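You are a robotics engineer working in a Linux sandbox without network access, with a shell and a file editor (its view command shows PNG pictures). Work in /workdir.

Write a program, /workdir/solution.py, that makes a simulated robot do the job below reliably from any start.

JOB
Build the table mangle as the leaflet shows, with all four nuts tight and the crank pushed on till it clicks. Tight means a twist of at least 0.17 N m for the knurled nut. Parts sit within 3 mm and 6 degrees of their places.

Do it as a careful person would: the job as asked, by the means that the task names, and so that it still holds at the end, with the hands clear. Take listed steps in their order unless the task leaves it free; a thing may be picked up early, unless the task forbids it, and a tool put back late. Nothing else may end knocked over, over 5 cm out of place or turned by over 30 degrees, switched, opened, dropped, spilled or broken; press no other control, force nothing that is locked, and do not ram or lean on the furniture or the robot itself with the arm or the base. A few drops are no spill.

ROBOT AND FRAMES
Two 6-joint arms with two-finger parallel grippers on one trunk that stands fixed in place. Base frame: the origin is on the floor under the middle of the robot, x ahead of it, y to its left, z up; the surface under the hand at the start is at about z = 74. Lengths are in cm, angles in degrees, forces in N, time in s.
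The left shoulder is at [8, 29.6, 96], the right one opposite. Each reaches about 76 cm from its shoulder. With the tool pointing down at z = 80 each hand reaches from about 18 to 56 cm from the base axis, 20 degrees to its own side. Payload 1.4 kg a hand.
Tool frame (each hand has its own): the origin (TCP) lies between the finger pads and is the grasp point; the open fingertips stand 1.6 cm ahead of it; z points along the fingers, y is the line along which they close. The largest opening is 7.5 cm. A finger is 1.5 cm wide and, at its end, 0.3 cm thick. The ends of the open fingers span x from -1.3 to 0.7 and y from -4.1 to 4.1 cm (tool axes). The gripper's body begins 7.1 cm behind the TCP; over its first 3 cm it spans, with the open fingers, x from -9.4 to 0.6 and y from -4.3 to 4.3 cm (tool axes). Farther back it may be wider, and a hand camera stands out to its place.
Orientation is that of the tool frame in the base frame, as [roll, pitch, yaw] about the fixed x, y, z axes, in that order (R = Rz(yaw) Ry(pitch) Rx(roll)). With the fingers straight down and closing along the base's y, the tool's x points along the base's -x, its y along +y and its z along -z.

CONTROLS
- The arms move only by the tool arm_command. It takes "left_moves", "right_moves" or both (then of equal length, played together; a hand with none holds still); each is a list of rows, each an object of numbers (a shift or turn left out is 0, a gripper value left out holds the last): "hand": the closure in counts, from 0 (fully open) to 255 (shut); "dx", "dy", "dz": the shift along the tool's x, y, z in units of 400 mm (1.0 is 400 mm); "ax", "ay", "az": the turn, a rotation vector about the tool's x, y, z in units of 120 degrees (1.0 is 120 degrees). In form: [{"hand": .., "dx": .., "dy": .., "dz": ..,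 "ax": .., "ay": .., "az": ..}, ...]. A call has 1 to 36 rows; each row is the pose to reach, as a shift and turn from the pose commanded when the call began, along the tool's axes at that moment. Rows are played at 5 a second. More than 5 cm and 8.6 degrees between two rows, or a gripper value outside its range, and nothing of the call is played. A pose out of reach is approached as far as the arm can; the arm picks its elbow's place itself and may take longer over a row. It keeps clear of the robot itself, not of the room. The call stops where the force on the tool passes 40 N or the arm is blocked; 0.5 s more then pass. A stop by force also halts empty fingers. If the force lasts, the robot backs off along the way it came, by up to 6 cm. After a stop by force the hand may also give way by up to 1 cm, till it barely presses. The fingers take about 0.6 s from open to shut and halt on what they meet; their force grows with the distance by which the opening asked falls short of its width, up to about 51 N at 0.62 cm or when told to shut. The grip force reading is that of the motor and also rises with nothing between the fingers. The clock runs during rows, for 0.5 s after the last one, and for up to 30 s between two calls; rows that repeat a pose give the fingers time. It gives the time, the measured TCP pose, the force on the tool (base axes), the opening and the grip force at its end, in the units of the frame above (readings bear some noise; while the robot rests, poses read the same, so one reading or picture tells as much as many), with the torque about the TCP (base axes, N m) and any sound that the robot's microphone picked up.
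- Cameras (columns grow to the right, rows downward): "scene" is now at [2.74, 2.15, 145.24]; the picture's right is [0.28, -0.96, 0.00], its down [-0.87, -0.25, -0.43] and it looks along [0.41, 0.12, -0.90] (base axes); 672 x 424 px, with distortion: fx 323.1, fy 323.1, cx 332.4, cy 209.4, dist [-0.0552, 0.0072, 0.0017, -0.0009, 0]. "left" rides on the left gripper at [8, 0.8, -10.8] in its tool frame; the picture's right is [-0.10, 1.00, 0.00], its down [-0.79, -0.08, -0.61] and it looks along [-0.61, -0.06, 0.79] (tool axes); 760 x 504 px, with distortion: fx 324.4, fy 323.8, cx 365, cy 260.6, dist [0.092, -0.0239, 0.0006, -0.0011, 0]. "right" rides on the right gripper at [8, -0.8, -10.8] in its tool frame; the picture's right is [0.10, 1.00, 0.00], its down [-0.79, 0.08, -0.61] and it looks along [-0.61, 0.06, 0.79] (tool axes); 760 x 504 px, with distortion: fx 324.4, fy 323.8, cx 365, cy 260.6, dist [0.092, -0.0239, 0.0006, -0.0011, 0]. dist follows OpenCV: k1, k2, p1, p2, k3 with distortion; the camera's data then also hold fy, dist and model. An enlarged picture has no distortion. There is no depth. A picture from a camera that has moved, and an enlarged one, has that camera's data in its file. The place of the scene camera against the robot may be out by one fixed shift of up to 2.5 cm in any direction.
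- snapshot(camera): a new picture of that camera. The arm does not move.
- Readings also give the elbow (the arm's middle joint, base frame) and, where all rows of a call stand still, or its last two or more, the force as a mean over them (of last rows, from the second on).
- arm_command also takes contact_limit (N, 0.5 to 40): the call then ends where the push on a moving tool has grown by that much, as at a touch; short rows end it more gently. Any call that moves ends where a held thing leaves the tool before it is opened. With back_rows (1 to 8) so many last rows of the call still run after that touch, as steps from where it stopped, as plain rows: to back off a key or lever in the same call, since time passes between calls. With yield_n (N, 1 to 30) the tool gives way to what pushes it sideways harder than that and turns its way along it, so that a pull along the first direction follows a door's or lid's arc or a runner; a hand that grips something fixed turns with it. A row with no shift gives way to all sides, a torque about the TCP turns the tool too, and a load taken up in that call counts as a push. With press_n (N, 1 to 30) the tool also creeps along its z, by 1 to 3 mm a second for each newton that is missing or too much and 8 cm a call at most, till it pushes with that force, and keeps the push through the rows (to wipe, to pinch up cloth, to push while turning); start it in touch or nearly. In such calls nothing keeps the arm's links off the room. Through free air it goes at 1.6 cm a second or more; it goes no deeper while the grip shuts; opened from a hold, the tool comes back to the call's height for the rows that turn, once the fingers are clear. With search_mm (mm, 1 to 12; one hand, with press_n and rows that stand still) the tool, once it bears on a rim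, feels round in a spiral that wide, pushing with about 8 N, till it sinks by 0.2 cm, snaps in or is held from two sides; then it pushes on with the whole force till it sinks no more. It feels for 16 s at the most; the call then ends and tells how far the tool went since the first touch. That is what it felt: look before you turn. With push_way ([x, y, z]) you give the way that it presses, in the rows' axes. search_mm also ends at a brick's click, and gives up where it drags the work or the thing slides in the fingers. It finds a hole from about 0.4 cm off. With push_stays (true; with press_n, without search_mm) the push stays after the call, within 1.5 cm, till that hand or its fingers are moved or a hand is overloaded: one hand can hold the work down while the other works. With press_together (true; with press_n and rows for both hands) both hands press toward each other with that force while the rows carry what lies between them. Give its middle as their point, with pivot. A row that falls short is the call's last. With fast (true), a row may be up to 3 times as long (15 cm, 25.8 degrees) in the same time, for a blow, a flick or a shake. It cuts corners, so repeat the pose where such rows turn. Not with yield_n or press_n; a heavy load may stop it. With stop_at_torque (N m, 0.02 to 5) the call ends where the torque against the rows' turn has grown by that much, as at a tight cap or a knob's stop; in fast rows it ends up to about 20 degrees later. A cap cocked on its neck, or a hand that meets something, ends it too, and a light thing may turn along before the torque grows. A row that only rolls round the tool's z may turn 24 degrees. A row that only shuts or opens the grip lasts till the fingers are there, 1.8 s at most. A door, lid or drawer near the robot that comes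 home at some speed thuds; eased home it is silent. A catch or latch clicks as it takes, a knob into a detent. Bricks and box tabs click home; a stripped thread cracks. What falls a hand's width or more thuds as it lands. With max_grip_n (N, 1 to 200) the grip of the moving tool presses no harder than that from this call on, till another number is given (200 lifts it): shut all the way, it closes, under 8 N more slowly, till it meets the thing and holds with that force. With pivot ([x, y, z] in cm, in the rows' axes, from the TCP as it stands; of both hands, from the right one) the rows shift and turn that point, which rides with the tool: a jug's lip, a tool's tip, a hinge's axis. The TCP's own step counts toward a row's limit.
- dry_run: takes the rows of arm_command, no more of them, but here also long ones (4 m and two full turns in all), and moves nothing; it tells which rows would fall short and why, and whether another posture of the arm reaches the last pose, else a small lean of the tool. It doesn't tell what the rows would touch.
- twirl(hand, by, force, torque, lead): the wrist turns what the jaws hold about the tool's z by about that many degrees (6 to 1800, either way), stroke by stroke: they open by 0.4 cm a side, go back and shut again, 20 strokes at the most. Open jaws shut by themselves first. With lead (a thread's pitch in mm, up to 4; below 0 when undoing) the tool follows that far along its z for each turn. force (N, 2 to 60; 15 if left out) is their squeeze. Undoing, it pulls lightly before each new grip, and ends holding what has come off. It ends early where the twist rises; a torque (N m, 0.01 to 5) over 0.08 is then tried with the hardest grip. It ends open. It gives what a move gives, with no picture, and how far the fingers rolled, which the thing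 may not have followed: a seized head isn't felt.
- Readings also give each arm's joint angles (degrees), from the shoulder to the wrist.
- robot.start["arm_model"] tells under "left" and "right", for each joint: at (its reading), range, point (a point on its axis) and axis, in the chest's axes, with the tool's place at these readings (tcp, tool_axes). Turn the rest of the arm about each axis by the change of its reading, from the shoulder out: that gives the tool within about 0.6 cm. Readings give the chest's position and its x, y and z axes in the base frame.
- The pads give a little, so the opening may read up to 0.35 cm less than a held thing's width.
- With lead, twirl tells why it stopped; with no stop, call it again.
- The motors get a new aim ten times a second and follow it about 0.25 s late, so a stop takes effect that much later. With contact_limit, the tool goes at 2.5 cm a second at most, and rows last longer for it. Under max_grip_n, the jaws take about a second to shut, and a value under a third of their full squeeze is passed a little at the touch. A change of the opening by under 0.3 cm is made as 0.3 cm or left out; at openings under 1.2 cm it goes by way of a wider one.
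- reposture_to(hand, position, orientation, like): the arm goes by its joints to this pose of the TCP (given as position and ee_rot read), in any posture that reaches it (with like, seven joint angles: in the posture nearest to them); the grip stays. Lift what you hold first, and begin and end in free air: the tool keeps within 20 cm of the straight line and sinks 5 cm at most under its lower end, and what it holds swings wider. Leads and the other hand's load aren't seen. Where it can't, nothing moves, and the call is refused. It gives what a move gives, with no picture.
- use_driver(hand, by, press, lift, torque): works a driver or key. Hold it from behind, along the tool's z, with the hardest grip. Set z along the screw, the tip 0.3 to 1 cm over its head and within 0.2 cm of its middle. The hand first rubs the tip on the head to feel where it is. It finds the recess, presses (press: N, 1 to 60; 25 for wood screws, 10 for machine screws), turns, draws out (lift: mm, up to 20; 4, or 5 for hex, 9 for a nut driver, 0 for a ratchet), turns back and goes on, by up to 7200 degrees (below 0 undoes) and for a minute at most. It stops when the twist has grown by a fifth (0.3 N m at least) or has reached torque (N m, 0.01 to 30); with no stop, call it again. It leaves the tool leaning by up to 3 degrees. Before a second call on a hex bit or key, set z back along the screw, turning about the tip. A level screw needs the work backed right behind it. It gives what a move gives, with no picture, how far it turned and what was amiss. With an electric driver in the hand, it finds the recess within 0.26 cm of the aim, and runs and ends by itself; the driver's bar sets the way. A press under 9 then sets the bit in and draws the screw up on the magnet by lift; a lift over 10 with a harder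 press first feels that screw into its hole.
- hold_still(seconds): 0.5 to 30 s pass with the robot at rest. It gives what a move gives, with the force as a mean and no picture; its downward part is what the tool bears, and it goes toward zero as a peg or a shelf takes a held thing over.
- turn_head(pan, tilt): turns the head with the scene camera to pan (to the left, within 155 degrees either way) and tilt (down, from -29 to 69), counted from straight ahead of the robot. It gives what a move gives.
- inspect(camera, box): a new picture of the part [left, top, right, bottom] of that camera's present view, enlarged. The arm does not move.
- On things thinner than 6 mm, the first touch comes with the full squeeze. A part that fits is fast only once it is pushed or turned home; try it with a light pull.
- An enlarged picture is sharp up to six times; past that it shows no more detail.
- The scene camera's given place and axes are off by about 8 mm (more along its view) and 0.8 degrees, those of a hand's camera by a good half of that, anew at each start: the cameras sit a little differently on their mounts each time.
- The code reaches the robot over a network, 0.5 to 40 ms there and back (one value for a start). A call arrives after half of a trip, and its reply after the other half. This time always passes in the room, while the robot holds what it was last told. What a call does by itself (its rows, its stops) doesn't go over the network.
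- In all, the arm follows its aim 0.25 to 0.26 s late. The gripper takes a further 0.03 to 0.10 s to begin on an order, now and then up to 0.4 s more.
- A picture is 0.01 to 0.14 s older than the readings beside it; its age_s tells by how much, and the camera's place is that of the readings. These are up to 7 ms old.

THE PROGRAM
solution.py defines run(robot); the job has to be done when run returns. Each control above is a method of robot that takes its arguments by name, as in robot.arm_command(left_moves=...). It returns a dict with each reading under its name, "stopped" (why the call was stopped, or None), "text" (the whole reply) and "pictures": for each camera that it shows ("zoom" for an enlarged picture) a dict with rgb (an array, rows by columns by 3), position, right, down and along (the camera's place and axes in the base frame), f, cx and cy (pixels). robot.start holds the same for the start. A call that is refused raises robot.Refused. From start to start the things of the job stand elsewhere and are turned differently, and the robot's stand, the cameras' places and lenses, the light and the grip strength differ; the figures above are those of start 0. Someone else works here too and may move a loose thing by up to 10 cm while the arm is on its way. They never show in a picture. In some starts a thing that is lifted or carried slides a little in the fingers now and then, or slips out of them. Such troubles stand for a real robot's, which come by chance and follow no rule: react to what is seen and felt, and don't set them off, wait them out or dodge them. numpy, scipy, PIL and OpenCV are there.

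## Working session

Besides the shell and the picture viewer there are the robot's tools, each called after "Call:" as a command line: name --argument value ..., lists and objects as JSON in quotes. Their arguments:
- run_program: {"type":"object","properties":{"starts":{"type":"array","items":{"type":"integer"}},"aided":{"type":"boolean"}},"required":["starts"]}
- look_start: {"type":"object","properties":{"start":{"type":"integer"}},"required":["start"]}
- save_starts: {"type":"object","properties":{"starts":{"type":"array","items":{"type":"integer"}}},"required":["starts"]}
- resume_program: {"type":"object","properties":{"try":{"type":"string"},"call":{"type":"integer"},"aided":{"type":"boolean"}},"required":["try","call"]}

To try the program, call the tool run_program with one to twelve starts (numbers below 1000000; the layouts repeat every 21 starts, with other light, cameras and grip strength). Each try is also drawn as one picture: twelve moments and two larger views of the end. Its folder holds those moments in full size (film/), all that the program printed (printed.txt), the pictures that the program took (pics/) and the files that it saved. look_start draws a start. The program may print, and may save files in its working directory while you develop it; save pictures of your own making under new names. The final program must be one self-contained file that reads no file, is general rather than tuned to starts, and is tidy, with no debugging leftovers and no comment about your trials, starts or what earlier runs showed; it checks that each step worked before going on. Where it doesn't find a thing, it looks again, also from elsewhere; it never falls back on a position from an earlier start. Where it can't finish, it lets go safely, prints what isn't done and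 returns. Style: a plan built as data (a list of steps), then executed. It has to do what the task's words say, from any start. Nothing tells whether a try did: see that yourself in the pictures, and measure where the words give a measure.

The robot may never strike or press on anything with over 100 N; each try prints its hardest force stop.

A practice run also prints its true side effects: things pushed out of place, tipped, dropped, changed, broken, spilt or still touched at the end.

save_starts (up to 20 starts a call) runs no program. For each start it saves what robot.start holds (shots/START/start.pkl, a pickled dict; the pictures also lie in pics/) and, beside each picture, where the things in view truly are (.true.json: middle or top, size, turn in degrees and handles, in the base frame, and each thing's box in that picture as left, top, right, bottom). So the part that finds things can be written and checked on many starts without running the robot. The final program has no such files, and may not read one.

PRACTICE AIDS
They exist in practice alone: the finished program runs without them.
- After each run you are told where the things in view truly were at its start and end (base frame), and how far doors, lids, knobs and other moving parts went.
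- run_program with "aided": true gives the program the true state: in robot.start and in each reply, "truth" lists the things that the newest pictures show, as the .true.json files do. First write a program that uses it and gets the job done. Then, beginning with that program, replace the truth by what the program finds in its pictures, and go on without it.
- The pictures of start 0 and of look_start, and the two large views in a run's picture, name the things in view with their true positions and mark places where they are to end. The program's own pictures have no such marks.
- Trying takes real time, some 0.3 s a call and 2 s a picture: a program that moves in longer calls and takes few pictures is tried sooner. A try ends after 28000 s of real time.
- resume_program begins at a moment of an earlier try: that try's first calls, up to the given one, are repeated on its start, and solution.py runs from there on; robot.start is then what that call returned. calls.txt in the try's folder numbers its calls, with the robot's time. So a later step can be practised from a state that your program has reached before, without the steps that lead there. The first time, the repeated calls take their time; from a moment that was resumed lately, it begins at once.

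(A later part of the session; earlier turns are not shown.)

```bash
cd /workdir/dev; cat see.py
```

```text
from arm import *

# ---------------------------------------------------------------- finding things in pictures

# Least and greatest brightness, redness, yellowness and hue of each paint, counted from those of the table.
PAINTS = {'table': ((-0.9, -0.07, -0.09, -9), (0.6, 0.045, 0.055, 9)),
          'red': ((-1.9, 0.62, 0.2, 0), (0, 1.5, 0.8, 0.8)),
          'black': ((-3, -0.1, -0.15, -9), (-0.6, 0.28, 0.28, 9)),
          'steel': ((-3, -0.1, -0.15, -9), (-0.42, 0.24, 0.3, 9)),
          'cream': ((-0.7, 0, 0.04, 0), (0.7, 0.22, 0.32, 9)),
          'white': ((-0.6, 0.015, 0.025, 0), (0.7, 0.19, 0.21, 9)),
          'pine': ((-0.5, 0.12, 0.28, 0), (0.5, 0.35, 0.56, 9)),
          'oak': ((-0.9, 0.3, 0.4, 1.1), (0.2, 0.55, 0.75, 2)),
          'brown': ((-2, 0.25, 0.2, 0.74), (-0.25, 0.7, 0.8, 1.2)),
          'brass': ((-2, -0.1, 0.48, 1.9), (0.6, 0.75, 2.5, 99))}
PALE = ('table', 'white', 'cream')


def level(T):
    """x, y and yaw of a pose."""
    return np.array([T[0, 3], T[1, 3], heading(T[:, 0])])


def on_table(place):
    return shift(place[0], place[1], TABLE) @ turn_z(place[2])


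def raised(T, height):
    return shift(z=height) @ T


def slid_toward(view, shape, T, point, firmness):
    """A pose slid along the line of sight till the shape's middle is nearest to a point; heights count firmness times."""
    ray, weights = apply(T, shape.centre) - view.T[:3, 3], np.array([1, 1, firmness ** 2])
    return shift(*ray * ((point - view.T[:3, 3]) * weights @ ray / (ray * weights @ ray) - 1)) @ T


def best_fit(views, shape, starts, hold, tolerance, cover=(), keep=6, fine=0.06, anchor=None):
    """Fits a shape from the most promising starting poses, held to each of them or to one anchor.

    Returns the score, the pose and its information."""
    if len(starts) > keep:
        starts = sorted(starts, key=lambda T: -edge_score(views, shape, T, tolerance, cover, 120))[:keep]
    reaches, priors = np.geomspace(3 * tolerance, 2.5 * fine, 4), [(T if anchor is None else anchor, hold) for T in starts]
    fits = [fit_pose(views, shape, T, reaches, prior, cover, 300)[0] for T, prior in zip(starts, priors)]
    k = int(np.argmax([edge_score(views, shape, T, fine, cover) for T in fits])) if len(fits) > 1 else 0
    T, information = fit_pose(views, shape, fits[k], (2.5 * fine, 1.7 * fine), priors[k], cover, 900)
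    return edge_score(views, shape, T, fine, cover), T, information


def stitch(wide, pictures, f=880.):
    """One sharp view from enlarged parts of a wide picture, evened out in brightness."""
    views, whole = [View(p) for p in pictures], View(wide)
    lo = np.min([-v.c * f / v.f for v in views], 0)
    size = tuple(int(n) for n in np.max([(v.size - 1 - v.c) * f / v.f for v in views], 0) - lo)
    total, weight = np.zeros(size[::-1] + (3,), np.float32), np.zeros(size[::-1], np.float32)
    glare = np.zeros(size[::-1], bool)
    for v in views:
        uv = np.stack(np.meshgrid(*[np.arange(10, n - 10, 6.) for n in v.size]), -1)
        a = sample(cv2.blur(v.rgb, (7, 7)), uv) + 1.
        b = sample(cv2.blur(whole.rgb, (3, 3)), (uv - v.c) * whole.f / v.f + whole.c) + 1.
        usable = (np.maximum(a, b).max(-1) < 245) & (a.min(-1) > 40)
        gain = np.float32(0.85 * (np.median((b / a)[usable], 0) if usable.sum() > 50 else 1))
        M = np.c_[np.eye(2) * f / v.f, -lo - v.c * f / v.f]
        inset = cv2.distanceTransform(np.pad(v.valid[1:-1, 1:-1], 1), cv2.DIST_L1, 3)
        w = cv2.warpAffine(inset.clip(0, 20) ** 2, M, size)
        total += cv2.warpAffine(v.rgb, M, size, flags=cv2.INTER_CUBIC, borderMode=cv2.BORDER_REPLICATE) * w[..., None] * gain
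        weight += w
        glare |= cv2.warpAffine(v.glare.astype(np.uint8), M, size) > 0
    rgb = (total / np.maximum(weight, 1e-3)[..., None]).clip(0, 255).astype(np.uint8)
    view = View(dict(pictures[0], rgb=rgb, f=f, cx=-lo[0], cy=-lo[1]))
    view.valid, view.glare = (weight > 0.5).astype(np.uint8), glare
    return view


def table_grid(step, lo=(-25, -75), hi=(105, 115)):
    x, y = np.meshgrid(np.arange(lo[0], hi[0], step), np.arange(lo[1], hi[1], step), indexing='ij')
    return np.stack([x, y, 0 * x + TABLE], -1)


def lookup(image, uv):
    ij = np.round(uv).astype(int)
    return image[..., np.clip(ij[..., 1], 0, image.shape[-2] - 1), np.clip(ij[..., 0], 0, image.shape[-1] - 1)]


class Scan:
    """A view made ready for searching: colours against the table's, and edges sorted by direction."""

    def __init__(self, view, region, tint=None):
        """region holds points that lie mostly on the table; tint is the table's colour in this camera, if known."""
        self.view, self.eye = view, view.T[:3, 3]
        self.hidden = view.valid == 0
        self.hide_all(view.cover)
        uv = view.project(region)
        uv = uv[view.inside(uv) & ~lookup(self.hidden, uv)]
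        tones = lookup(view.tones(1.2).transpose(2, 0, 1), uv).T if len(uv) > 30 else view.tones(1.2)[::4, ::4].reshape(-1, 3)
        bright = np.percentile(tones[:, 0], 80)
        tones = tones[tones[:, 0] >= bright - 0.7]
        bare = tones[tones[:, 2] <= (np.percentile(tones[:, 2], 10) if tint is None else tint[1]) + 0.05]
        self.white = np.median(bare, 0) if len(bare) > 0.04 * len(tones) else np.r_[bright + 0.15, tint]
        if tint is not None:
            self.white[1:] = (self.white[1:] + tint) / 2
        tones = view.tones(1.2) - self.white
        self.tones = np.dstack([tones, tones[..., 2] / np.maximum(tones[..., 1], 0.1)])
        self._paints, self._ridges = {}, {}

    def hide(self, shape, T, grow=2):
        self.hidden |= cv2.dilate(self.view.mask(shape, T), disc(grow)) > 0

    def hide_all(self, cover):
        for shape, T, grow in cover:
            self.hide(shape, T, 4 + (grow > 1) * grow * self.scale(apply(T, shape.centre)))

    def scale(self, point):
        """Pixels per centimetre at a point."""
        return self.view.f / max(3., apply(inv(self.view.T), point)[2])

    def paint(self, name):
        if name not in self._paints:
            mask = (cv2.inRange(self.tones, *PAINTS[name]) > 0) | (self.view.glare & (name in PALE))
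            if name == 'steel':
                width = int(5 * self.scale(self.view.on_plane(self.view.size / 2, TABLE)))
                mask &= cv2.morphologyEx(self.tones[..., 0].copy(), cv2.MORPH_BLACKHAT, np.ones((width, width))) > 0.35
            self._paints[name] = mask
        return self._paints[name]

    def keep_to(self, outline):
        """Hides what lies beyond an outline on the table."""
        size = self.view.size
        uv = np.stack(np.meshgrid(np.arange(0, size[0], 4.), np.arange(0, size[1], 4.)), -1)
        beyond = inset(outline, self.view.on_plane(uv + 1.5, TABLE)) < 0.4
        self.hidden |= beyond.repeat(4, 0).repeat(4, 1)[:size[1], :size[0]]

    def ridges(self, pixels):
        """For eight directions, the strength of the best edge within so many pixels."""
        pixels = max(1, round(pixels))
        if pixels not in self._ridges:
            image = self.view.tones(1.2)
            gx, gy = cv2.Sobel(image, -1, 1, 0, scale=0.25), cv2.Sobel(image, -1, 0, 1, scale=0.25)
            xx, yy, xy = (gx * gx).sum(2), (gy * gy).sum(2), (gx * gy).sum(2)
            strength, angle = (xx + yy) / (xx + yy + 0.1 ** 2), np.arctan2(2 * xy, xx - yy)
            self._ridges[pixels] = np.array([
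                cv2.dilate((255 * strength * np.maximum(np.cos(angle - k * np.pi / 4), 0) ** 2).astype(np.uint8), disc(pixels))
                for k in range(8)])
        return self._ridges[pixels]

    def table(self):
        """The outline of the table's top, as far as it shows."""
        grid = table_grid(0.5)
        uv = self.view.project(grid)
        bare = lookup(self.paint('table') & ~self.hidden, uv) & self.view.inside(uv)
        _, labels, sizes, _ = cv2.connectedComponentsWithStats(cv2.morphologyEx(bare.astype(np.uint8), cv2.MORPH_OPEN, disc(3)))
        areas = np.r_[0, sizes[1:, cv2.CC_STAT_AREA]]
        near = np.unique(labels[cv2.dilate((labels == np.argmax(areas)).astype(np.uint8), np.ones((81, 81))) > 0])
        return cv2.convexHull(grid[np.isin(labels, near[areas[near] > 400])][:, :2].astype(np.float32))[:, 0]

    def candidates(self, kind, spots, tolerance, count, tip):
        """The poses of a kind, standing on some spots, whose outline and paint agree best with the picture."""
        view, shape, found = self.view, kind.shape, []
        paint = np.where(self.hidden, 0.55, self.paint(kind.paint)).astype(np.float32)
        solids = [s for s in shape.solids if s.tag not in ('shaft', 'handle', 'stud', 'spacer', 'peg')]
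        rng = np.random.default_rng(0)
        weights = np.array([np.prod(np.sort(np.ptp(s.corners, axis=0))[1:]) for s in solids])
        inner = np.array([0.3 * s.corners.mean(0) + 0.7 * rng.dirichlet(np.full(len(s.corners), 0.1)) @ s.corners
                          for s in rng.choice(solids, 24, p=weights / weights.sum())])
        patches = np.unique(np.floor(spots[:, :2] / max(10, shape.radius)), axis=0, return_inverse=True)[1].ravel()
        for rest in kind.rests:
            for yaw in kind.yaws(rest, min(20., math.degrees(1.6 * tolerance / shape.radius))):
                R = set_down(shape, tip @ turn_z(yaw) @ rest)
                share = lookup(paint, view.project(spots[:, None] + apply(R, inner))).mean(1)
                for patch in np.unique(patches[share > 0.5]):
                    k = np.nonzero((share > 0.5) & (patches == patch))[0]
                    middle = spots[k].mean(0)
                    index = shape.outline(apply(inv(R), self.eye - middle))[0]
                    index = index[np.linspace(0, len(index) - 1, 70).astype(int)]
                    points = apply(R, shape.points[index])
                    step = view.project(middle + points + 0.05 * shape.tangents[index] @ R[:3, :3].T) - view.project(middle + points)
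                    direction = np.round(np.arctan2(step[:, 0], -step[:, 1]) * 8 / np.pi).astype(int) % 8
                    ij = np.clip(view.project(spots[k, None] + points).round(), 0, view.size - 1).astype(int)
                    edges = self.ridges(tolerance * self.scale(spots.mean(0)))[direction, ij[..., 1], ij[..., 0]] / 255
                    score = np.where(self.hidden[ij[..., 1], ij[..., 0]], 0.4, edges).mean(1) * (0.5 + share[k] / 2)
                    if kind.small:
                        uv = view.project(middle + points)
                        rays = circle(1, n=16)
                        rim = uv[np.argmax(uv @ rays.T, 0)] + rays * 0.45 * self.scale(middle) - view.project(middle)
                        score *= 1 - 0.8 * lookup(paint, view.project(spots[k, None]) + rim).mean(1)
                    found += [(score[i], shift(*spots[k[i]]) @ R) for i in np.argsort(-score)[:1 if kind.small else 2]]
        chosen = []
        for _, T in sorted(found, key=lambda f: -f[0]):
            if len(chosen) < count and not any(likeness(kind, T, U) < 3.5 * tolerance for U in chosen):
                chosen.append(T)
        return chosen

    def agreement(self, kind, T, tolerance):
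        """How well a kind at a pose explains the edges and the paint in the picture (0 to 1), and how much of it shows."""
        view, shape = self.view, kind.shape
        t, whole = Trace(view, shape, T, 2.5 * tolerance), len(shape.outline(apply(inv(T), self.eye))[0])
        if t.n < 10:
            return 0., 0.
        shown = ~lookup(self.hidden, t.uv)
        weights = (0.5 + 0.5 * t.contour) * shown
        edges = weights @ t.support(T, tolerance) / max(weights.sum(), 1.)
        mask = view.mask(shape, T)
        x, y, w, h = cv2.boundingRect(cv2.dilate(mask, np.ones((31, 31))))
        mask, paint, open_ = (a[y:y + h, x:x + w] for a in (mask, self.paint(kind.paint), ~self.hidden))
        within, rim = (mask > 0) & open_, (cv2.dilate(mask, disc(min(15, 0.5 * t.scale))) > mask) & open_
        fill, spill = paint[within].sum() / (within.sum() + 1), paint[rim].sum() / (rim.sum() + 1)
        edges = edges ** 0.6 if kind is PAN else edges * (0.8 + 0.25 * bore_shows(view, T)) if kind is NUT else edges
        return edges * min(1., fill / 0.6) * max(0., 1 - 1.5 * spill * kind.small), shown.mean() * min(1., t.n / min(whole, 500))

    def best(self, kind, spots, tolerance, count, tip=np.eye(4), height=0.1, tilt=0.5):
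        """Things of a kind that may stand on some spots, the likeliest first."""
        things = []
        for T in self.candidates(kind, spots, tolerance, count, tip):
            hold = stiffness((1 + height, 1 + height, height), (tilt, tilt, 10), pose(T[:3, :3].T, kind.shape.centre))
            fine = max(0.04, 1.1 / self.scale(T[:3, 3]))
            T = best_fit([self.view], kind.shape, [T], hold, tolerance * 0.7, fine=fine)[1]
            score, shown = self.agreement(kind, T, fine)
            things.append(Thing(kind, T, score * min(1., 0.4 + shown) if shown > 0.25 else 0.))
        return sorted(things, key=lambda t: -t.score)

    def blobs(self, paint):
        """Places where a patch of some paint stands that may be a small part."""
        mask = self.paint(paint) & ~self.hidden
        mask = cv2.morphologyEx(cv2.morphologyEx(mask.astype(np.uint8), cv2.MORPH_CLOSE, disc(2)), cv2.MORPH_OPEN, disc(2.5))
        depth = cv2.GaussianBlur(cv2.distanceTransform(mask, cv2.DIST_L2, 3), (0, 0), 2)
        peaks = np.argwhere((depth == cv2.dilate(depth, disc(8))) & (depth > 2))
        peaks = peaks[np.argsort(-depth[tuple(peaks.T)])]
        out = []
        for (v, u), point in zip(peaks, self.view.on_plane(peaks[:, ::-1], TABLE + 1.3)):
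            if 0.22 < depth[v, u] / self.scale(point) < 2 and all(np.linalg.norm(point - other) > 1.9 for other in out):
                out.append(point)
        return out[:14]


def true_level(view, things):
    """The pose of a camera, corrected in height and tilt so that some things lie flat on the table."""
    eye = shift(*view.T[:3, 3])
    information, pull = stiffness((0.01, 0.01, 2), (1, 1, 0.01)), np.zeros(6)
    for thing in things:
        T, known = fit_pose([view], thing.shape, thing.T, (0.5, 0.3, 0.2), (thing.T, stiffness(3, 5)), most=900)
        rest = min((on_table(level(T @ inv(R))) @ R for R in thing.kind.rests), key=lambda U: gap(U, T)[1])
        upright = adjoint(pose(rest))[2:5]
        weight = np.linalg.inv(upright @ np.linalg.inv(known) @ upright.T + np.diag([0.08, 0.004, 0.004]) ** 2)
        J = upright @ adjoint(inv(T) @ eye)
        information, pull = information + J.T @ weight @ J, pull + J.T @ weight @ upright @ untwist(inv(T) @ rest)
    return eye @ twist(np.linalg.solve(information, pull)) @ inv(eye) @ view.T


def inset(outline, points):
    """How far points lie inside a convex outline."""
    sides = unit(np.roll(outline, -1, 0) - outline)
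    normals = sides[:, ::-1] * (-1, 1)
    normals *= np.sign(normals[0] @ (outline.mean(0) - outline[0]))
    return (points[..., :2] @ normals.T - (outline * normals).sum(1)).min(-1)


def seat_misread(view, T):
    """Whether the shading of a wooden bearing shows its round seat on the face that the pose has flat, or the other way."""
    eye = apply(inv(T), view.T[:3, 3])
    ys, height = np.linspace(-0.62, 0.62, 13), WOOD_HEIGHT * (eye[2] > 0)
    if abs(unit(eye - (0, 0, height))[2]) < 0.45:
        return False
    patch = np.array([[(x, y, height) for x in np.linspace(-0.8, 0.8, 9)] for y in ys])
    light = np.log(sample(view.rgb.sum(2, dtype=np.float32), view.project(apply(T, patch))).mean(1) + 10)
    bend = np.std(light - np.polyval(np.polyfit(ys, light, 1), ys))
    trace('seat', height, bend * 100, light.std() * 100)  #DEV
    return bend < 0.012 and light.std() < 0.06 if height else bend > 0.035


def collar_misread(view, T):
    """Whether a nut shows the rim of its collar on the face that the pose has flat, or the other way."""
    eye = apply(inv(T), view.T[:3, 3])
    if abs(unit(eye - NUT.shape.centre)[2]) < 0.5:
        return False
    rings = np.array([section(circle(r, n=24), 2, NUT.shape.hi[2] * (eye[2] > 0)) for r in np.arange(0.5, 0.96, 0.03)])
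    tones = sample(view.tones(0.9), view.project(apply(T, rings)))
    rim = np.median(np.linalg.norm(tones[2:] - tones[:-2], axis=-1).max(0))
    trace('collar', eye[2] > 0, rim)  #DEV
    return rim > 0.22 if eye[2] > 0 else rim < 0.14


def bore_shows(view, T):
    """How clearly the bore of a nut stands out from the face round it (0 to 1)."""
    eye = apply(inv(T), view.T[:3, 3])
    if abs(unit(eye - NUT.shape.centre)[2]) < 0.35:
        return 0.6
    rings = np.array([section(circle(r, n=16), 2, NUT.shape.hi[2] * (eye[2] > 0)) for r in (0.18, 0.52)])
    bore, face = sample(view.tones(0.9), view.project(apply(T, rings)))
    return min(1., np.percentile(np.linalg.norm(bore - face, axis=1), 25) / 0.3)


def likeness(kind, A, B):
    """How far apart the corners of a kind lie in two poses, its symmetry allowed for."""
    corners = np.array([kind.shape.lo, kind.shape.hi, np.r_[kind.shape.lo[0], kind.shape.hi[1:]]])
    return np.linalg.norm(apply(A @ kind.turns, corners) - apply(B, corners), axis=2).max(1).min()
```

```bash
cd /workdir/dev; cat look.py
```

```text
from find import *

# ---------------------------------------------------------------- looking round

SCENE_TILES = [[x, y, x + 240, y + 151] for y in (0, 136, 273) for x in (0, 216, 432)]
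LANDMARKS = (FRAME, BOARD, RAIL, PEG_BOARD, TOP_ROLLER, DRIVE_ROLLER)
LARGE = (RAIL, DRIVE_ROLLER, TOP_ROLLER, BOARD, PEG_BOARD, PAN, CRANK)
UNKNOWN_TABLE = Shape([box(16, 100, -70, 110, TABLE, TABLE + STUD_TOP + 1)])


class Lookout(Stock):
    """The robot's cameras and the arms that carry them."""

    def __init__(self, robot):
        super().__init__()
        self.robot, self.rng = robot, np.random.default_rng(1)
        self.left, self.right = self.arms = Arm(robot, 'left'), Arm(robot, 'right')
        self.left.other, self.right.other = self.right, self.left
        self.scene = self.scene_tint = self.last_place = None
        self.scene_fix, self.frame_in_scene, self.sightings = np.eye(4), np.eye(4), []

    def relief(self, *without):
        if not self.things:
            return Relief([(UNKNOWN_TABLE, np.eye(4))])
        out = list(without) + [arm.held for arm in self.arms]
        return Relief([(t.shape, t.T) for t in self.things if t not in out])

    def carry(self, T):
        super().carry(T)
        self.scene_fix = T @ self.scene_fix
        self.sightings = [(arm, q, T @ seen, root) for arm, q, seen, root in self.sightings]

    def park(self, arm, swing=115):
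        swing *= SIDES[arm.side]
        T = tool(swing, 8, 0, foot(arm.side) + apply(turn_z(swing), (21, 0, 5)))
        if gap(arm.T, T)[0] > 3:
            arm.travel(T, self.relief())

    def go(self, arm, T, opening=None, relief=None):
        """Takes an arm to a pose, with the other one out of its way."""
        other = arm.other
        if np.linalg.norm(other.balls()[:, None] - np.linspace(foot(arm.side), T[:3, 3], 6), axis=2).min() < 28:
            self.park(other, 45)
        arm.travel(T, relief or self.relief(), opening)

    def scene_view(self, points=None, spare=2., shade=3.):
        """The whole scene in a sharp picture, or the part of it that shows some points.

        What lies less than shade from the arms counts as hidden."""
        if points is None:
            self.scene = self.robot.snapshot(camera='scene')['pictures']['scene']
            view = stitch(self.scene, [self.robot.inspect(camera='scene', box=b)['pictures']['zoom'] for b in SCENE_TILES])
        else:
            area = picture_box(self.scene, apply(inv(self.scene_fix @ View(self.scene).T), points), spare)
            view = View(self.robot.inspect(camera='scene', box=area)['pictures']['zoom'])
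        view.T, view.cover = self.scene_fix @ view.T, [(ROBOT_BODY, np.eye(4), 0.5)] + self.left.bulk(shade) + self.right.bulk(shade)
        return view

    def scan(self, view, point, tint, *without, detail=22.):
        """Makes a view of the table near a point ready for a search for unknown things."""
        steps = np.arange(-1, 1, 0.02) * 0.6 * view.size[0] / view.f * np.linalg.norm(view.T[:3, 3] - point)
        region = np.array([(point[0] + a, point[1] + b, TABLE) for a in steps for b in steps])
        scan = Scan(view.shrunk(detail * np.linalg.norm(view.T[:3, 3] - point) / view.f), region, tint)
        self.screen(scan, *without)
        return scan

    def map_table(self):
        """Finds the table and the large things on it with the scene camera."""
        for arm in self.arms:
            self.park(arm)
        ahead = heading(self.robot.start['pictures']['scene']['along'])
        for pan in (ahead, 20., 45., -5.):
            self.robot.turn_head(pan=float(pan), tilt=58.)
            view = self.scene_view(shade=1.5)
            cover, view.cover, self.things = view.cover, [], []
            scan = Scan(view, TABLE_MIDDLE)
            self.outline, self.scene_tint = scan.table(), scan.white[1:]
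            for kind in (FRAME, LEAFLET, BOARD, PEG_BOARD, RAIL):
                self.find_large(scan, kind, 1.5)
            if self.of_kind(FRAME):
                break
        else:
            self.things = []
            raise Trouble('the frame is not to be seen')
        for _ in range(2):
            T = true_level(view, self.things) @ inv(view.T)
            self.carry(T)
            view.T = T @ view.T
        self.things, scan = [], Scan(view, TABLE_MIDDLE)
        for kind in (FRAME, LEAFLET):
            self.find_large(scan, kind)
        shown = scan.table()
        scan.keep_to(shown)
        scan.hide_all(cover[1:])
        self.outline = cv2.boxPoints(cv2.minAreaRect(shown)).astype(float)
        for kind in LARGE:
            self.find_large(scan, kind)
        trace('map', *[t.kind.name for t in self.things], view=view, items=[(t.shape, t.T) for t in self.things])  #DEV
        if not self.of_kind(FRAME):
            self.things = []
            raise Trouble('the frame is not to be seen')

    def take_in(self, scan, enlarge, farthest):
        """Adds the missing things that a scan shows, and notes the bare table in it."""
        for kind in self.missing(LARGE):
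            self.find_large(scan, kind, 0.3)
        self.find_small(scan, enlarge)
        low, high = scan.view.project(self.grid), scan.view.project(self.grid + (0, 0, 2))
        self.seen |= (scan.view.inside(low, 8) & scan.view.inside(high, 8) & ~lookup(scan.hidden, low) &
                      (np.linalg.norm(self.grid - scan.eye, axis=-1) < farthest))
        trace('missing', *[k.name for k in self.missing()], view=scan.view, items=[(t.shape, t.T) for t in self.things])  #DEV

    def survey(self):
        """Checks the map against the scene camera and looks for what is missing."""
        for arm in self.arms:
            self.park(arm)
        view = self.scene_view()
        scan = Scan(view, TABLE_MIDDLE, self.scene_tint)
        self.screen(scan)
        scan.keep_to(self.outline)
        self.take_in(scan, lambda point: self.scan(self.scene_view(point[None]), point, self.scene_tint), 150)

    def refind_frame(self):
        """Looks for the frame afresh with the scene camera."""
        for arm in self.arms:
            self.park(arm)
        scan = Scan(self.scene_view(), TABLE_MIDDLE, self.scene_tint)
        spots = table_grid(0.7, self.frame.T[:2, 3] - 13, self.frame.T[:2, 3] + 13).reshape(-1, 3)
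        found = scan.best(FRAME, spots, 0.5, 8)
        if found and found[0].score > 0.25:
            self.set_frame(on_table(level(FRAME.nearest(found[0].T, self.frame.T))))

    def take_stock(self, kinds):
        """Looks for the missing things of some kinds."""
        for search in (self.survey, lambda: self.sweep(kinds, self.last_place)):
            if self.missing(kinds):
                search()

    def viewpoints(self, arm, points, near, far, margin=3., n=4000):
        """Reachable tool poses from which the camera sees most of some points, with their joint angles."""
        u, middle = self.rng.uniform, points.mean(0)
        outward = heading(middle - foot(arm.side))
        R = (spin(2, np.radians(outward + u(-115, 115, n))) @ spin(1, np.radians(u(-42, 25, n))) @
             spin(0, np.radians(u(-25, 25, n))) @ TOOL_DOWN[:3, :3])
        aim = apply(arm.mount, unit(np.c_[u(-0.3, 0.3, n), u(-0.3, 0.5, n), np.ones(n)]) * u(near, far, (n, 1)))
        T = np.tile(np.eye(4), (n, 1, 1))
        T[:, :3, :3], T[:, :3, 3] = R, middle - (R @ aim[..., None])[..., 0]
        q, room = arm.joints(T)
        T, q = T[room > 5], q[room > 5]
        ok = arm.free(q, self.relief(), FULL_OPENING, margin, shy=False)
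        T, q = T[ok][:300], q[ok][:300]
        camera = View(arm.camera, arm.mount)
        uv = camera.pixels(apply(inv(T @ arm.mount), points))
        seen = camera.inside(uv, 15) & (lookup(camera.mask(hand(FULL_OPENING)[0], np.eye(4)), uv) == 0)
        eyes = np.repeat((T @ arm.mount)[:, :3, 3], len(points), 0)
        for shape, U in [(ROBOT_BODY, np.eye(4))] + [(t.shape, t.T) for t in self.things if not t.kind.small]:
            if shape.distance(apply(inv(U), points)).mean() > 0.3:
                X = apply(inv(U), np.tile(points, (len(T), 1)))
                seen &= ~shape.blocks(X, apply(inv(U), eyes), 0.2).reshape(seen.shape)
        share = seen.mean(1)
        ok = (share > 0.85 * share.max(initial=0)) & (share > 0.2)
        return T[ok], q[ok]

    def visit(self, points, near, far, arms=None):
        """Brings a hand's camera to where it looks down on some points. Returns the arm, or None."""
        middle = points.mean(0)
        for arm in arms or sorted(self.arms, key=lambda a: np.linalg.norm(middle - foot(a.side)) - 8 * (a is self.left)):
            for stretch in (1, 1.6):
                T, q = self.viewpoints(arm, points, near, far * stretch) if arm.held is None else ([], [])
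                if len(T):
                    rays = (T @ arm.mount)[:, :3, 3] - middle
                    cost = (np.abs(unit(rays)[:, 2] - 0.82) * 200 + np.linalg.norm(rays, axis=1) * 2 +
                            np.abs(q - arm.q)[:, 3:].max(1) / 4)
                    self.go(arm, T[np.argmin(cost)], FULL_OPENING)
                    return arm
        return None

    def sweep(self, kinds, near=None, looks=10):
        """Looks with the hands' cameras at the unseen parts of the table till some kinds are all found."""
        reach = np.min([np.linalg.norm((self.grid - foot(side))[..., :2], axis=-1) for side in SIDES], 0)
        open_ = (inset(self.outline, self.grid) > -3) & (reach < 70) & (self.relief().under(self.grid, 0.6) < TABLE + 1.3 + 3 * self.dropped)
        for _ in range(looks):
            wanted = self.missing(kinds)
            unseen = open_ & ~self.seen
            if not wanted or not unseen.any():
                break
            likely = [near] if near is not None else [t.centre for t in self.things if t.kind.small == wanted[0].small]
            distance = np.linalg.norm(self.grid[:, :, None, :2] - np.array(likely + [foot('left')])[:, :2], axis=-1)
            weight = unseen * (0.02 + np.exp(-distance[..., :max(1, len(likely))].min(-1) / (8 if wanted[0].small else 25)))
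            weight = cv2.GaussianBlur(weight, (0, 0), 3 if wanted[0].small else 6) * unseen
            middle = self.grid.reshape(-1, 3)[np.argmax(weight)]
            patch = unseen & (np.linalg.norm(self.grid - middle, axis=-1) < 10)
            points = self.grid[patch][::max(1, patch.sum() // 25)] + (0, 0, 1)
            open_ &= np.linalg.norm(self.grid - middle, axis=-1) > 5
            arm = self.visit(points, 22, 30)
            if arm:
                view = arm.look(points, 5 if wanted[0].small else 14)
                self.take_in(self.scan(view, middle, arm.tint, detail=13),
                             lambda point: self.scan(arm.look(point[None], 3.5), point, arm.tint), 50)

    def sight(self, arm, thing, spread):
        """Finds a landmark although the camera may point some degrees wrong, and learns the arm's errors from it."""
        view = arm.look(apply(thing.T, thing.shape.corners), 1 + spread / 2)
        eye = shift(*view.T[:3, 3])
        grid = np.arange(-spread, spread + 0.1, 1.5)
        starts = [eye @ pose(rot(view.T[:3, :3] @ np.radians([a, b, 0]))) @ inv(eye) @ thing.T for a in grid for b in grid]
        score, T, information = best_fit([view], thing.shape, starts, stiffness(2, 3), 0.45, self.cover(thing))
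        trace('sight', arm.side, thing.kind.name, score, gap(T, thing.T), view=view, items=[(thing.shape, T)])  #DEV
        if score < 0.42:
            return False
        A = adjoint(inv(view.tool) @ T)
        doubt = A @ (np.linalg.inv(information) + np.linalg.inv(stiffness(0.12, 0.25))) @ A.T
        root = np.linalg.cholesky(np.linalg.inv(doubt + np.linalg.inv(stiffness(0.08, 0.2)))).T
        self.sightings.append((arm, view.q, thing.T @ inv(T) @ view.tool, root))
        if arm.tint is None:
            arm.tint = Scan(view, table_grid(0.5).reshape(-1, 3)).white[1:]
        self.carry(fit_errors(self.arms, self.sightings))
        return True

    def calibrate(self, arm, count):
        """Looks at landmarks from poses spread over the arm's reach."""
        marks = [t for t in self.of_kind(*LANDMARKS) if np.linalg.norm((t.centre - foot(arm.side))[:2]) < 62 or t is self.frame]
        for _ in range(count + 4):
            known = [s[1] for s in self.sightings if s[0] is arm]
            if len(known) >= count:
                break
            options = []
            for thing in [self.frame] if len(known) < 2 else self.rng.permutation(marks)[:3]:
                skin = apply(thing.T, thing.kind.skin[::len(thing.kind.skin) // 20])
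                T, q = self.viewpoints(arm, skin, 20, 34 if known and thing is not self.frame else 55, 3. if known else 7.)
                apart = np.linalg.norm((q[:, None] - np.array(known + [arm.q])) * (2, 1, 1, 1, 1.5, 0.7), axis=2).min(1)
                options += [(a - np.abs(p - arm.q).max() / 5, U, thing) for a, U, p in zip(apart, T, q)]
            if options:
                _, T, thing = max(options, key=lambda o: o[0])
                self.go(arm, T, FULL_OPENING)
                self.sight(arm, thing, 3 if len(known) > 1 else 9)
        if sum(s[0] is arm for s in self.sightings) < count / 2:
            raise Trouble(f'the {arm.side} camera does not find the things that the scene camera shows')
```

```bash
cd /workdir/dev; cat arm.py
```

```text
from space import *
from functools import lru_cache, reduce
from scipy.optimize import least_squares

# ---------------------------------------------------------------- driving an arm

JOINT_PACE = np.array([1.5, 1.5, 1.5, 2.5, 3., 5.])
JOINT_SPREAD = np.array([12., 18, 20, 25, 20, 30])
JOINT_STIFFNESS = np.array([320., 320, 320, 15, 15, 10])
# The errors of the left arm: joint offsets, sag of four joints, shift and turn of the tool, shift and turn of the foot.
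# The offsets of the wrist's three joints come with a move of the foot that keeps the fingertips near their readings.
ERROR_MEAN = np.array([0.05, 0.47, 0.13, 0, 0, 0, 0.38, 0.27, 0.69, -0.52, 0.04, 0, -0.11, -0.07, -0.11, 0, 0.23, 0.11, 0, 0, -0.72, -0.06])
ERROR_SPREAD = np.r_[[0.08] * 3, 2.4, 1.7, 2.1, [0.15] * 4, [0.06] * 3, 0.15, 0.15, 0.3, [0.06] * 6]
ERROR_COUPLING = np.c_[np.zeros((3, 16)), [(0.39, -0.01, -0.07, 0.01, -0.01, 0), (-0.02, -0.13, -0.02, -0.04, -0.03, -0.25),
                                           (0, 0.07, 0, 0, 0, -0.02)]]
ERROR_SIGNS = {side: np.r_[[1] * 10, [1, sign, 1, sign, 1, sign] * 2] for side, sign in SIDES.items()}


class Trouble(Exception):
    """Something did not work out; the step may be tried again."""


class NoGrip(Trouble):
    """A thing lies where no hand can take it."""


class Astray(Trouble):
    """The frame does not stand where the map has it."""


def reading_pose(reply, side):
    R = Rotation.from_euler('xyz', reply[side + '_ee_rot'], degrees=True).as_matrix()
    return pose(R, reply[side + '_position'])


HAND_EXTRAS = Shape([box(-10, -7.3, -1.5, 1.5, -11.5, -8.6), box(-4.4, 8, -0.9, 0.9, -12.6, -11.2),
                     box(-1.15, 1.15, -2.1, 2.1, -1.15, 1.15).moved(shift(8.8, 0, -11.8) @ turn_y(-37.7)),
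                     cone(2, (-4.4, 0), 2.8, 2.8, -14, -8.6, n=12)])


@lru_cache(None)
def _hand(tenths):
    solids = fingers(tenths / 10)
    whole = Shape(solids, spacing=0.12)
    sharp = (whole.points[:, 2] > -5) & (whole.points[:, [0, 2]].max(1) > -3)
    rest = np.vstack([skin(solids[-1:] + HAND_EXTRAS.solids, 1.4), HAND_EXTRAS.solids[2].corners])
    return Shape(solids, layout=tuple(a[sharp] for a in whole.layout), doubt=0.04), finger_skin(tenths / 10), rest


def hand(opening):
    """The hand's shape, and points on its fingers and on the rest of it."""
    return _hand(int(round(opening * 10)))


class Arm:
    """One arm with its camera. Poses are true ones: the readings corrected by the arm's fitted errors."""

    def __init__(self, robot, side):
        self.robot, self.side, self.reply = robot, side, robot.start
        self.commanded = self.measured = reading_pose(self.reply, side)
        self.camera = robot.start['pictures'][side]
        self.given_mount = self.mount = inv(self.measured) @ View(self.camera).T
        self.errors, self.sag = ERROR_MEAN * ERROR_SIGNS[side], np.zeros(6)
        self.held = self.grip = self.width = self.in_hand = self.destination = self.other = self.tint = None
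        self.rng, self.shunned, self.clicked = np.random.default_rng(0), [], False

    def __getitem__(self, name):
        return self.reply[f'{self.side}_{name}']

    @property
    def q(self):
        return solve_joints(self.side, self.measured)[0]

    @property
    def T(self):
        return self.pose(self.q)

    @property
    def aim(self):
        """Where the tool has been told to be."""
        return self.pose(solve_joints(self.side, self.commanded)[0])

    @property
    def opening(self):
        return min(FULL_OPENING, max(0., self['width']))

    def slack(self, q, errors):
        """How far the joints truly stand from their readings."""
        fore, wrist = np.radians(q[..., 1] + q[..., 2]), np.radians(q[..., 1:4].sum(-1))
        hand_out, swing = np.sin(wrist) * np.sin(np.radians(q[..., 4])), np.cos(wrist) * np.cos(np.radians(q[..., 4]))
        none = 0 * fore
        loads = np.stack([none, np.sin(np.radians(q[..., 1])), np.sin(fore), hand_out, swing, none], -1)
        return errors[:6] + loads * np.r_[0, errors[6:10], 0]

    def ends(self, errors):
        """How the whole arm is moved at its foot, and the tool at its end."""
        tool_move, foot_move = (twist(np.r_[e[:3], np.radians(e[3:])]) for e in (errors[10:16], errors[16:]))
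        return shift(*foot(self.side)) @ foot_move @ shift(*-foot(self.side)), tool_move

    def pose(self, q, errors=None):
        e = self.errors if errors is None else errors
        foot_move, tool_move = self.ends(e)
        return foot_move @ chain(self.side, q + self.slack(q, e))[0] @ tool_move

    def joints(self, T):
        """The readings that put the tool at these poses, and the room left to the limits."""
        e, (foot_move, tool_move) = self.errors, self.ends(self.errors)
        true, room = solve_joints(self.side, inv(foot_move) @ T @ inv(tool_move))
        q = true - self.slack(true - self.slack(true, e), e)
        bend = np.radians(q[..., 2]) - math.atan2(6, 24.5)
        stretch = np.where(true[..., 2] > 13.8, np.degrees(bend) / 2.5, room)
        return q, np.minimum(np.minimum(q - RANGES[:, 0], RANGES[:, 1] - q).min(-1), stretch)

    def free(self, q, relief, opening, margin=0., load=None, shy=True):
        """Whether the arm, with a load given by points in the tool's frame, is clear at these joint angles."""
        T, balls = self.pose(q), chain(self.side, q)[1]
        _, finger_points, body_points = hand(opening)
        ok = (relief.clear(apply(T, finger_points), 0.1 + margin) & relief.clear(balls, 4.2 + min(margin, 1.)) &
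              relief.clear(apply(T, body_points), 0.35 + margin + min(margin, 0.25), 0.3 + margin) &
              (np.minimum(q - RANGES[:, 0], RANGES[:, 1] - q).min(-1) > 1.5))
        if load is not None:
            ok &= relief.clear(apply(T, load), max(0.2, margin), margin)
        if shy:
            mine = np.concatenate([balls, apply(T, HAND_BALLS)], -2)
            ok &= np.linalg.norm(mine[..., None, :] - self.other.balls(), axis=-1).min((-1, -2)) > 11
        return ok

    def shuns(self, T):
        """How often the arm has failed near each of some poses."""
        return sum(np.linalg.norm((T - U)[..., :3, :] * (7, 7, 7, 1), axis=(-1, -2)) < 4 for U in self.shunned)

    def balls(self):
        T, balls = chain(self.side, self.q)
        return np.vstack([balls, apply(T, HAND_BALLS)])

    def bulk(self, spare):
        """The arm and its hand as things that may be in a camera's way."""
        T, balls = chain(self.side, self.q)
        joints = [foot(self.side), balls[0], balls[5], balls[1], balls[2], apply(T, (-4.4, 0, -12))]
        links = [tube(a - 2 * unit(b - a), b + 2 * unit(b - a), 3.2) for a, b in [*zip(joints, joints[1:]), (balls[2], balls[4])]]
        return [(Shape(links), np.eye(4), spare), (hand(self.opening)[0], self.T, 0.15), (HAND_EXTRAS, self.T, 0.15)]

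    def take_reply(self, reply):
        for arm in (self, self.other):
            arm.reply, arm.measured = reply, reading_pose(reply, arm.side)
            arm.clicked |= 'snap' in reply['text'] or 'click' in reply['text']
        return reply

    def play(self, commands, closure=None, **options):
        """Plays commanded poses as rows. Returns why the arm stopped, or None."""
        while len(commands):
            steps = untwist(inv(self.commanded) @ commands[:36])
            steps = np.c_[steps[:, :3] / 40, np.degrees(steps[:, 3:]) / 120]
            n = int(np.argmax(np.r_[np.maximum(np.abs(steps[:, :3]).max(1), np.linalg.norm(steps[:, 3:], axis=1)), 2] > 1))
            rows = [dict(zip(('dx', 'dy', 'dz', 'ax', 'ay', 'az'), map(float, step))) for step in steps[:n]]
            if closure is not None:
                rows[0]['hand'] = closure
            stopped = self.take_reply(self.robot.arm_command(**{self.side + '_moves': rows}, **options))['stopped']
            self.commanded, commands = (self.measured, []) if stopped else (commands[n - 1], commands[n:])
            if stopped:
                return stopped
        return None

    def rest(self):
        """Waits till the arm has stopped swaying."""
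        for count in range(6):
            before = self.measured
            self.take_reply(self.robot.hold_still(seconds=0.5))
            trace('rest', count, gap(before, self.measured)) if gap(before, self.measured)[0] > 0.08 else 0  #DEV
            if gap(before, self.measured)[0] < 0.08:
                break

    def settle(self):
        """After a move through free air, a command that the arm did not follow has been cut short by the robot."""
        self.rest()
        distance, angle = gap(self.commanded, self.measured)
        if (distance > 0.5 or angle > 2) and (self.held is None or self.held.kind.small):
            self.commanded = self.measured
        self.sag = np.zeros(6)
        self.learn_sag()

    def glide(self, goals, step=1.5, **options):
        """Straight lines through some poses. Returns why the arm stopped, or None."""
        stops = [self.aim] + list(np.reshape(goals, (-1, 4, 4)))
        q, room = self.joints(np.concatenate([between(a, b, step, 3 * step if step < 2 else 8) for a, b in zip(stops, stops[1:])]))
        if room.min() < 0:
            raise Trouble('a straight move leaves the reach of the arm')
        return self.play(chain(self.side, q)[0], **options)

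    def move(self, goals, step=1.5, **options):
        stopped = self.glide(goals, step, **options)
        if stopped:
            raise Trouble(f'the {self.side} arm was stopped: {stopped}')

    def withdraw(self, T, step=1.):
        """Moves straight toward a pose, as far as the arm reaches."""
        way = between(self.aim, T, 0.5)
        count = np.argmin(np.r_[self.joints(way)[1] > 0.5, False])
        if count:
            self.move(way[count - 1], step)

    def sweep_through(self, poses, closure=None, **options):
        """Works the fingers where the tool stands, then plays poses as rows. Returns why the arm stopped, or None."""
        return self.play(np.array([self.commanded, *chain(self.side, self.joints(np.array(poses))[0])[0]]), closure, **options)

    def reach(self, T, step=1.):
        """A short straight move through free air that allows for the arm's sag."""
        self.move([T @ inv(twist(self.sag))] * 2, step)
        self.rest()
        self.check_arrival()
        self.learn_sag()

    def check_arrival(self):
        """Raises Trouble if the robot has held the tool back from a pose in free air."""
        if gap(self.commanded, self.measured)[0] > (0.7 if self.held is None or self.held.kind.small else 2.5):
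            self.shunned.append(self.aim)
            self.commanded = self.measured
            raise Trouble(f'the {self.side} arm does not get where it is sent')

    def feel(self, T, step=0.5, limit=16.):
        """A slow straight move that ends at a touch. Returns whether it went all the way."""
        return not self.glide([T @ inv(twist(self.sag))] * 2, step, contact_limit=limit)

    def strain(self, T, force):
        """How far the joints give, in degrees, when the tool pushes with some force at a pose."""
        q = self.joints(T)[0][..., None, :]
        levers = (chain(self.side, q + np.eye(6) / 2)[0] - chain(self.side, q - np.eye(6) / 2)[0])[..., :3, 3]
        return np.degrees(np.degrees(levers @ force) / 100 / JOINT_STIFFNESS)

    def push(self, T, *forces):
        """Holds the tool at a pose while it pushes with one force after another. Returns why it stopped, or None."""
        q = self.joints(T)[0]
        stops = [solve_joints(self.side, self.commanded)[0]] + [q + self.strain(T, force) for force in forces]
        rows = np.vstack([line_of(a, b, (0.3, 0.3, 0.3, 2, 2, 2))[1:] for a, b in zip(stops, stops[1:])] + [stops[-1]] * 2)
        return self.play(chain(self.side, rows)[0])

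    def learn_sag(self):
        excess = untwist(inv(self.aim) @ self.T) - self.sag
        size = np.linalg.norm(excess[:3]) + 15 * np.linalg.norm(excess[3:])
        self.sag = self.sag + excess * size ** 2 / (size ** 2 + 0.3 ** 2)

    def travel(self, T, relief, opening=None):
        """Goes to a pose round everything on the table."""
        goal, room = self.joints(T)
        start = solve_joints(self.side, self.commanded)[0]
        closing = [] if opening is None else np.arange(opening, self.opening - 0.5)
        if len(closing) and all(self.free(start, relief, width, 0.6, shy=False) for width in closing):
            self.open(opening)
        load = None if self.held is None else apply(self.in_hand, self.held.kind.skin)
        width = self.opening if opening is None else max(opening, self.opening)
        ends = np.array([start, goal])
        for margin in (2., 1.2, 0.6, 0.3, 0.):
            if room > 0 and self.free(ends, relief, width, margin, load)[int(not margin):].all():
                route = find_route(start, goal, lambda q: self.free(q, relief, width, margin, load),
                                   JOINT_PACE, JOINT_SPREAD, self.rng, 150)
                if route:
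                    break
        else:
            raise Trouble(f'no free way for the {self.side} arm')
        step, commands = 3.5 if self.held is None else 2.2, []
        for a, b in zip(route, route[1:]):
            fine = chain(self.side, line_of(a, b, 1.))[0]
            steps = np.array([gap(p, q) for p, q in zip(fine, fine[1:])]) / (step, 7.)
            n = max(1, math.ceil(steps.max() * len(steps)))
            commands += list(chain(self.side, np.linspace(a, b, n + 1)[list(range(1, n + 1)) + [n]])[0])
        stopped = self.play(np.array(commands), None if opening is None else closure_for(opening))
        if stopped:
            raise Trouble(f'the {self.side} arm was stopped: {stopped}')
        self.settle()

    def back_off(self, relief):
        """Draws the tool out of whatever it is close to, by the shortest straight way that ends in free air."""
        load = None if self.held is None else apply(self.in_hand, self.held.kind.skin)
        self.commanded, T = self.measured, self.T
        ways = unit([(0, 0, 1), (0, 0, 1) - T[:3, 2], -T[:3, 2], (0, 0, 1) + unit(foot(self.side) - T[:3, 3])])
        goals = np.array([shift(*way * length) @ T for length in np.arange(0, 14) for way in ways])
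        q, room = self.joints(goals)
        ok = (room > 0) & self.free(q, relief, self.opening, 0.6, load, shy=False)
        if ok.any() and not ok[0]:
            self.move(goals[np.argmax(ok)], 1.)

    def open(self, opening):
        self.play(np.array([self.commanded] * 2), closure_for(opening))

    def close(self):
        self.play(np.array([self.commanded] * 4), 255, max_grip_n=200)

    def look(self, points=None, spare=1., area=None):
        """An enlarged picture that shows some points or an area of the camera's picture, or else all of it."""
        if points is not None:
            area = picture_box(self.camera, apply(inv(self.T @ self.mount), points), spare)
        area = area or [0, 0, *self.camera['rgb'].shape[1::-1]]
        picture = self.robot.inspect(camera=self.side, box=area)['pictures']['zoom']
        view = View(picture)
        self.measured = view.T @ inv(self.given_mount)
        view.q, view.tool = self.q, self.T
        view.T, view.cover = view.tool @ self.mount, [(hand(self.opening)[0], view.tool, 0.12), (ROBOT_BODY, np.eye(4), 0.2)]
        return view

    def find_mount(self):
        """Fits the camera's place on the hand to the outlines of the fingers."""
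        sights = []
        for opening in (2.5, FULL_OPENING):
            self.open(opening)
            view = self.look(area=[130, 150, 600, 462])
            view.T = self.given_mount
            sights.append((view, hand(self.opening)[0]))
        hold = stiffness((0.25, 0.25, 0.5), 0.3, self.given_mount)
        slack = hold / 30
        view, shape = sights[-1]
        starts = [shift(*self.given_mount[:3, :3] @ (a, b, 0)) for a in (-0.4, 0, 0.4) for b in (-0.4, 0, 0.4)]
        fits = [fit_pose([view], shape, T, (0.6, 0.4, 0.2), (np.eye(4), hold))[0] for T in starts]
        T = max(fits, key=lambda T: edge_score([view], shape, T, 0.04))
        for reach in (0.2, 0.1, 0.06):
            outlines = [(view, shape, *in_sight(view, shape, T, most=900)) for view, shape in sights]
            traces = [Trace(view, shape, T, reach, (index[rim], rim[rim])) for view, shape, index, rim in outlines]
            for _ in range(4):
                information, pull = slack, slack @ untwist(inv(T))
                for H, g in (t.equations(T, 0.3) for t in traces):
                    information, pull = information + H, pull + g
                T = T @ twist(np.linalg.solve(information, pull))
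        self.mount = inv(T) @ self.given_mount


HAND_BALLS = np.array([[0., 0, -1], [-6, 0, -6], [-1, 0, -6], [6.5, 0, -11], [-4.4, 0, -12]])


def closure_for(opening):
    return int(round(255 * (1 - min(opening, FULL_OPENING) / FULL_OPENING)))


def picture_box(camera, Y, spare):
    """The part of a camera's picture that shows points given in its frame, with some centimetres to spare."""
    Y = Y[Y[:, 2] > 1] if (Y[:, 2] > 1).any() else np.array([[0., 0, 1]])
    size = np.array(camera['rgb'].shape[1::-1], float)
    xy = (Y[:, :2] / Y[:, 2:]).clip(-1.3, 1.3)
    r2 = (xy ** 2).sum(1, keepdims=True)
    uv = xy * (1 + r2 * (camera['dist'][0] + r2 * camera['dist'][1])) * camera['f'] + (camera['cx'], camera['cy'])
    border = spare * camera['f'] / Y[:, 2:]
    lo, hi = (uv - border).min(0).clip(0, size), (uv + border).max(0).clip(0, size)
    half = size / 2 * np.clip(((hi - lo) / size).max(), 1 / 6, 1)
    middle = ((lo + hi) / 2).clip(half, size - half)
    return [int(v) for v in np.round(np.r_[middle - half, middle + half])]


def fit_errors(arms, sightings):
    """Fits the arms' errors to sightings, and returns the shift and turn of the map that goes with them.

    A sighting is (arm, joint angles, pose of the tool on the map, root of its information)."""
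    n = len(ERROR_SPREAD)
    groups = [(k, arm, *map(np.array, list(zip(*own))[1:]))
              for k, arm in enumerate(arms) for own in [[s for s in sightings if s[0] is arm]] if own]

    def correction(x):
        return shift(40 + x[-3], x[-2]) @ turn_z(x[-1]) @ shift(-40)

    def misfits(x):
        errors = x[:2 * n].reshape(2, n) * [ERROR_SIGNS[arm.side] for arm in arms] - ERROR_MEAN
        out = [((errors - errors[:, 3:6] @ ERROR_COUPLING) / ERROR_SPREAD).ravel(), x[2 * n:] / (3, 3, 1)]
        for k, arm, q, seen, roots in groups:
            e = (roots @ untwist(inv(correction(x) @ seen) @ arm.pose(q, x[k * n:k * n + n]))[..., None])[..., 0]
            out.append((e / (1 + (e ** 2).mean(1, keepdims=True) / 4) ** 0.35).ravel())
        return np.concatenate(out)

    x = least_squares(misfits, np.r_[arms[0].errors, arms[1].errors, 0, 0, 0], x_scale='jac', max_nfev=40).x
    arms[0].errors, arms[1].errors = x[:n], x[n:2 * n]
    return correction(x)
```

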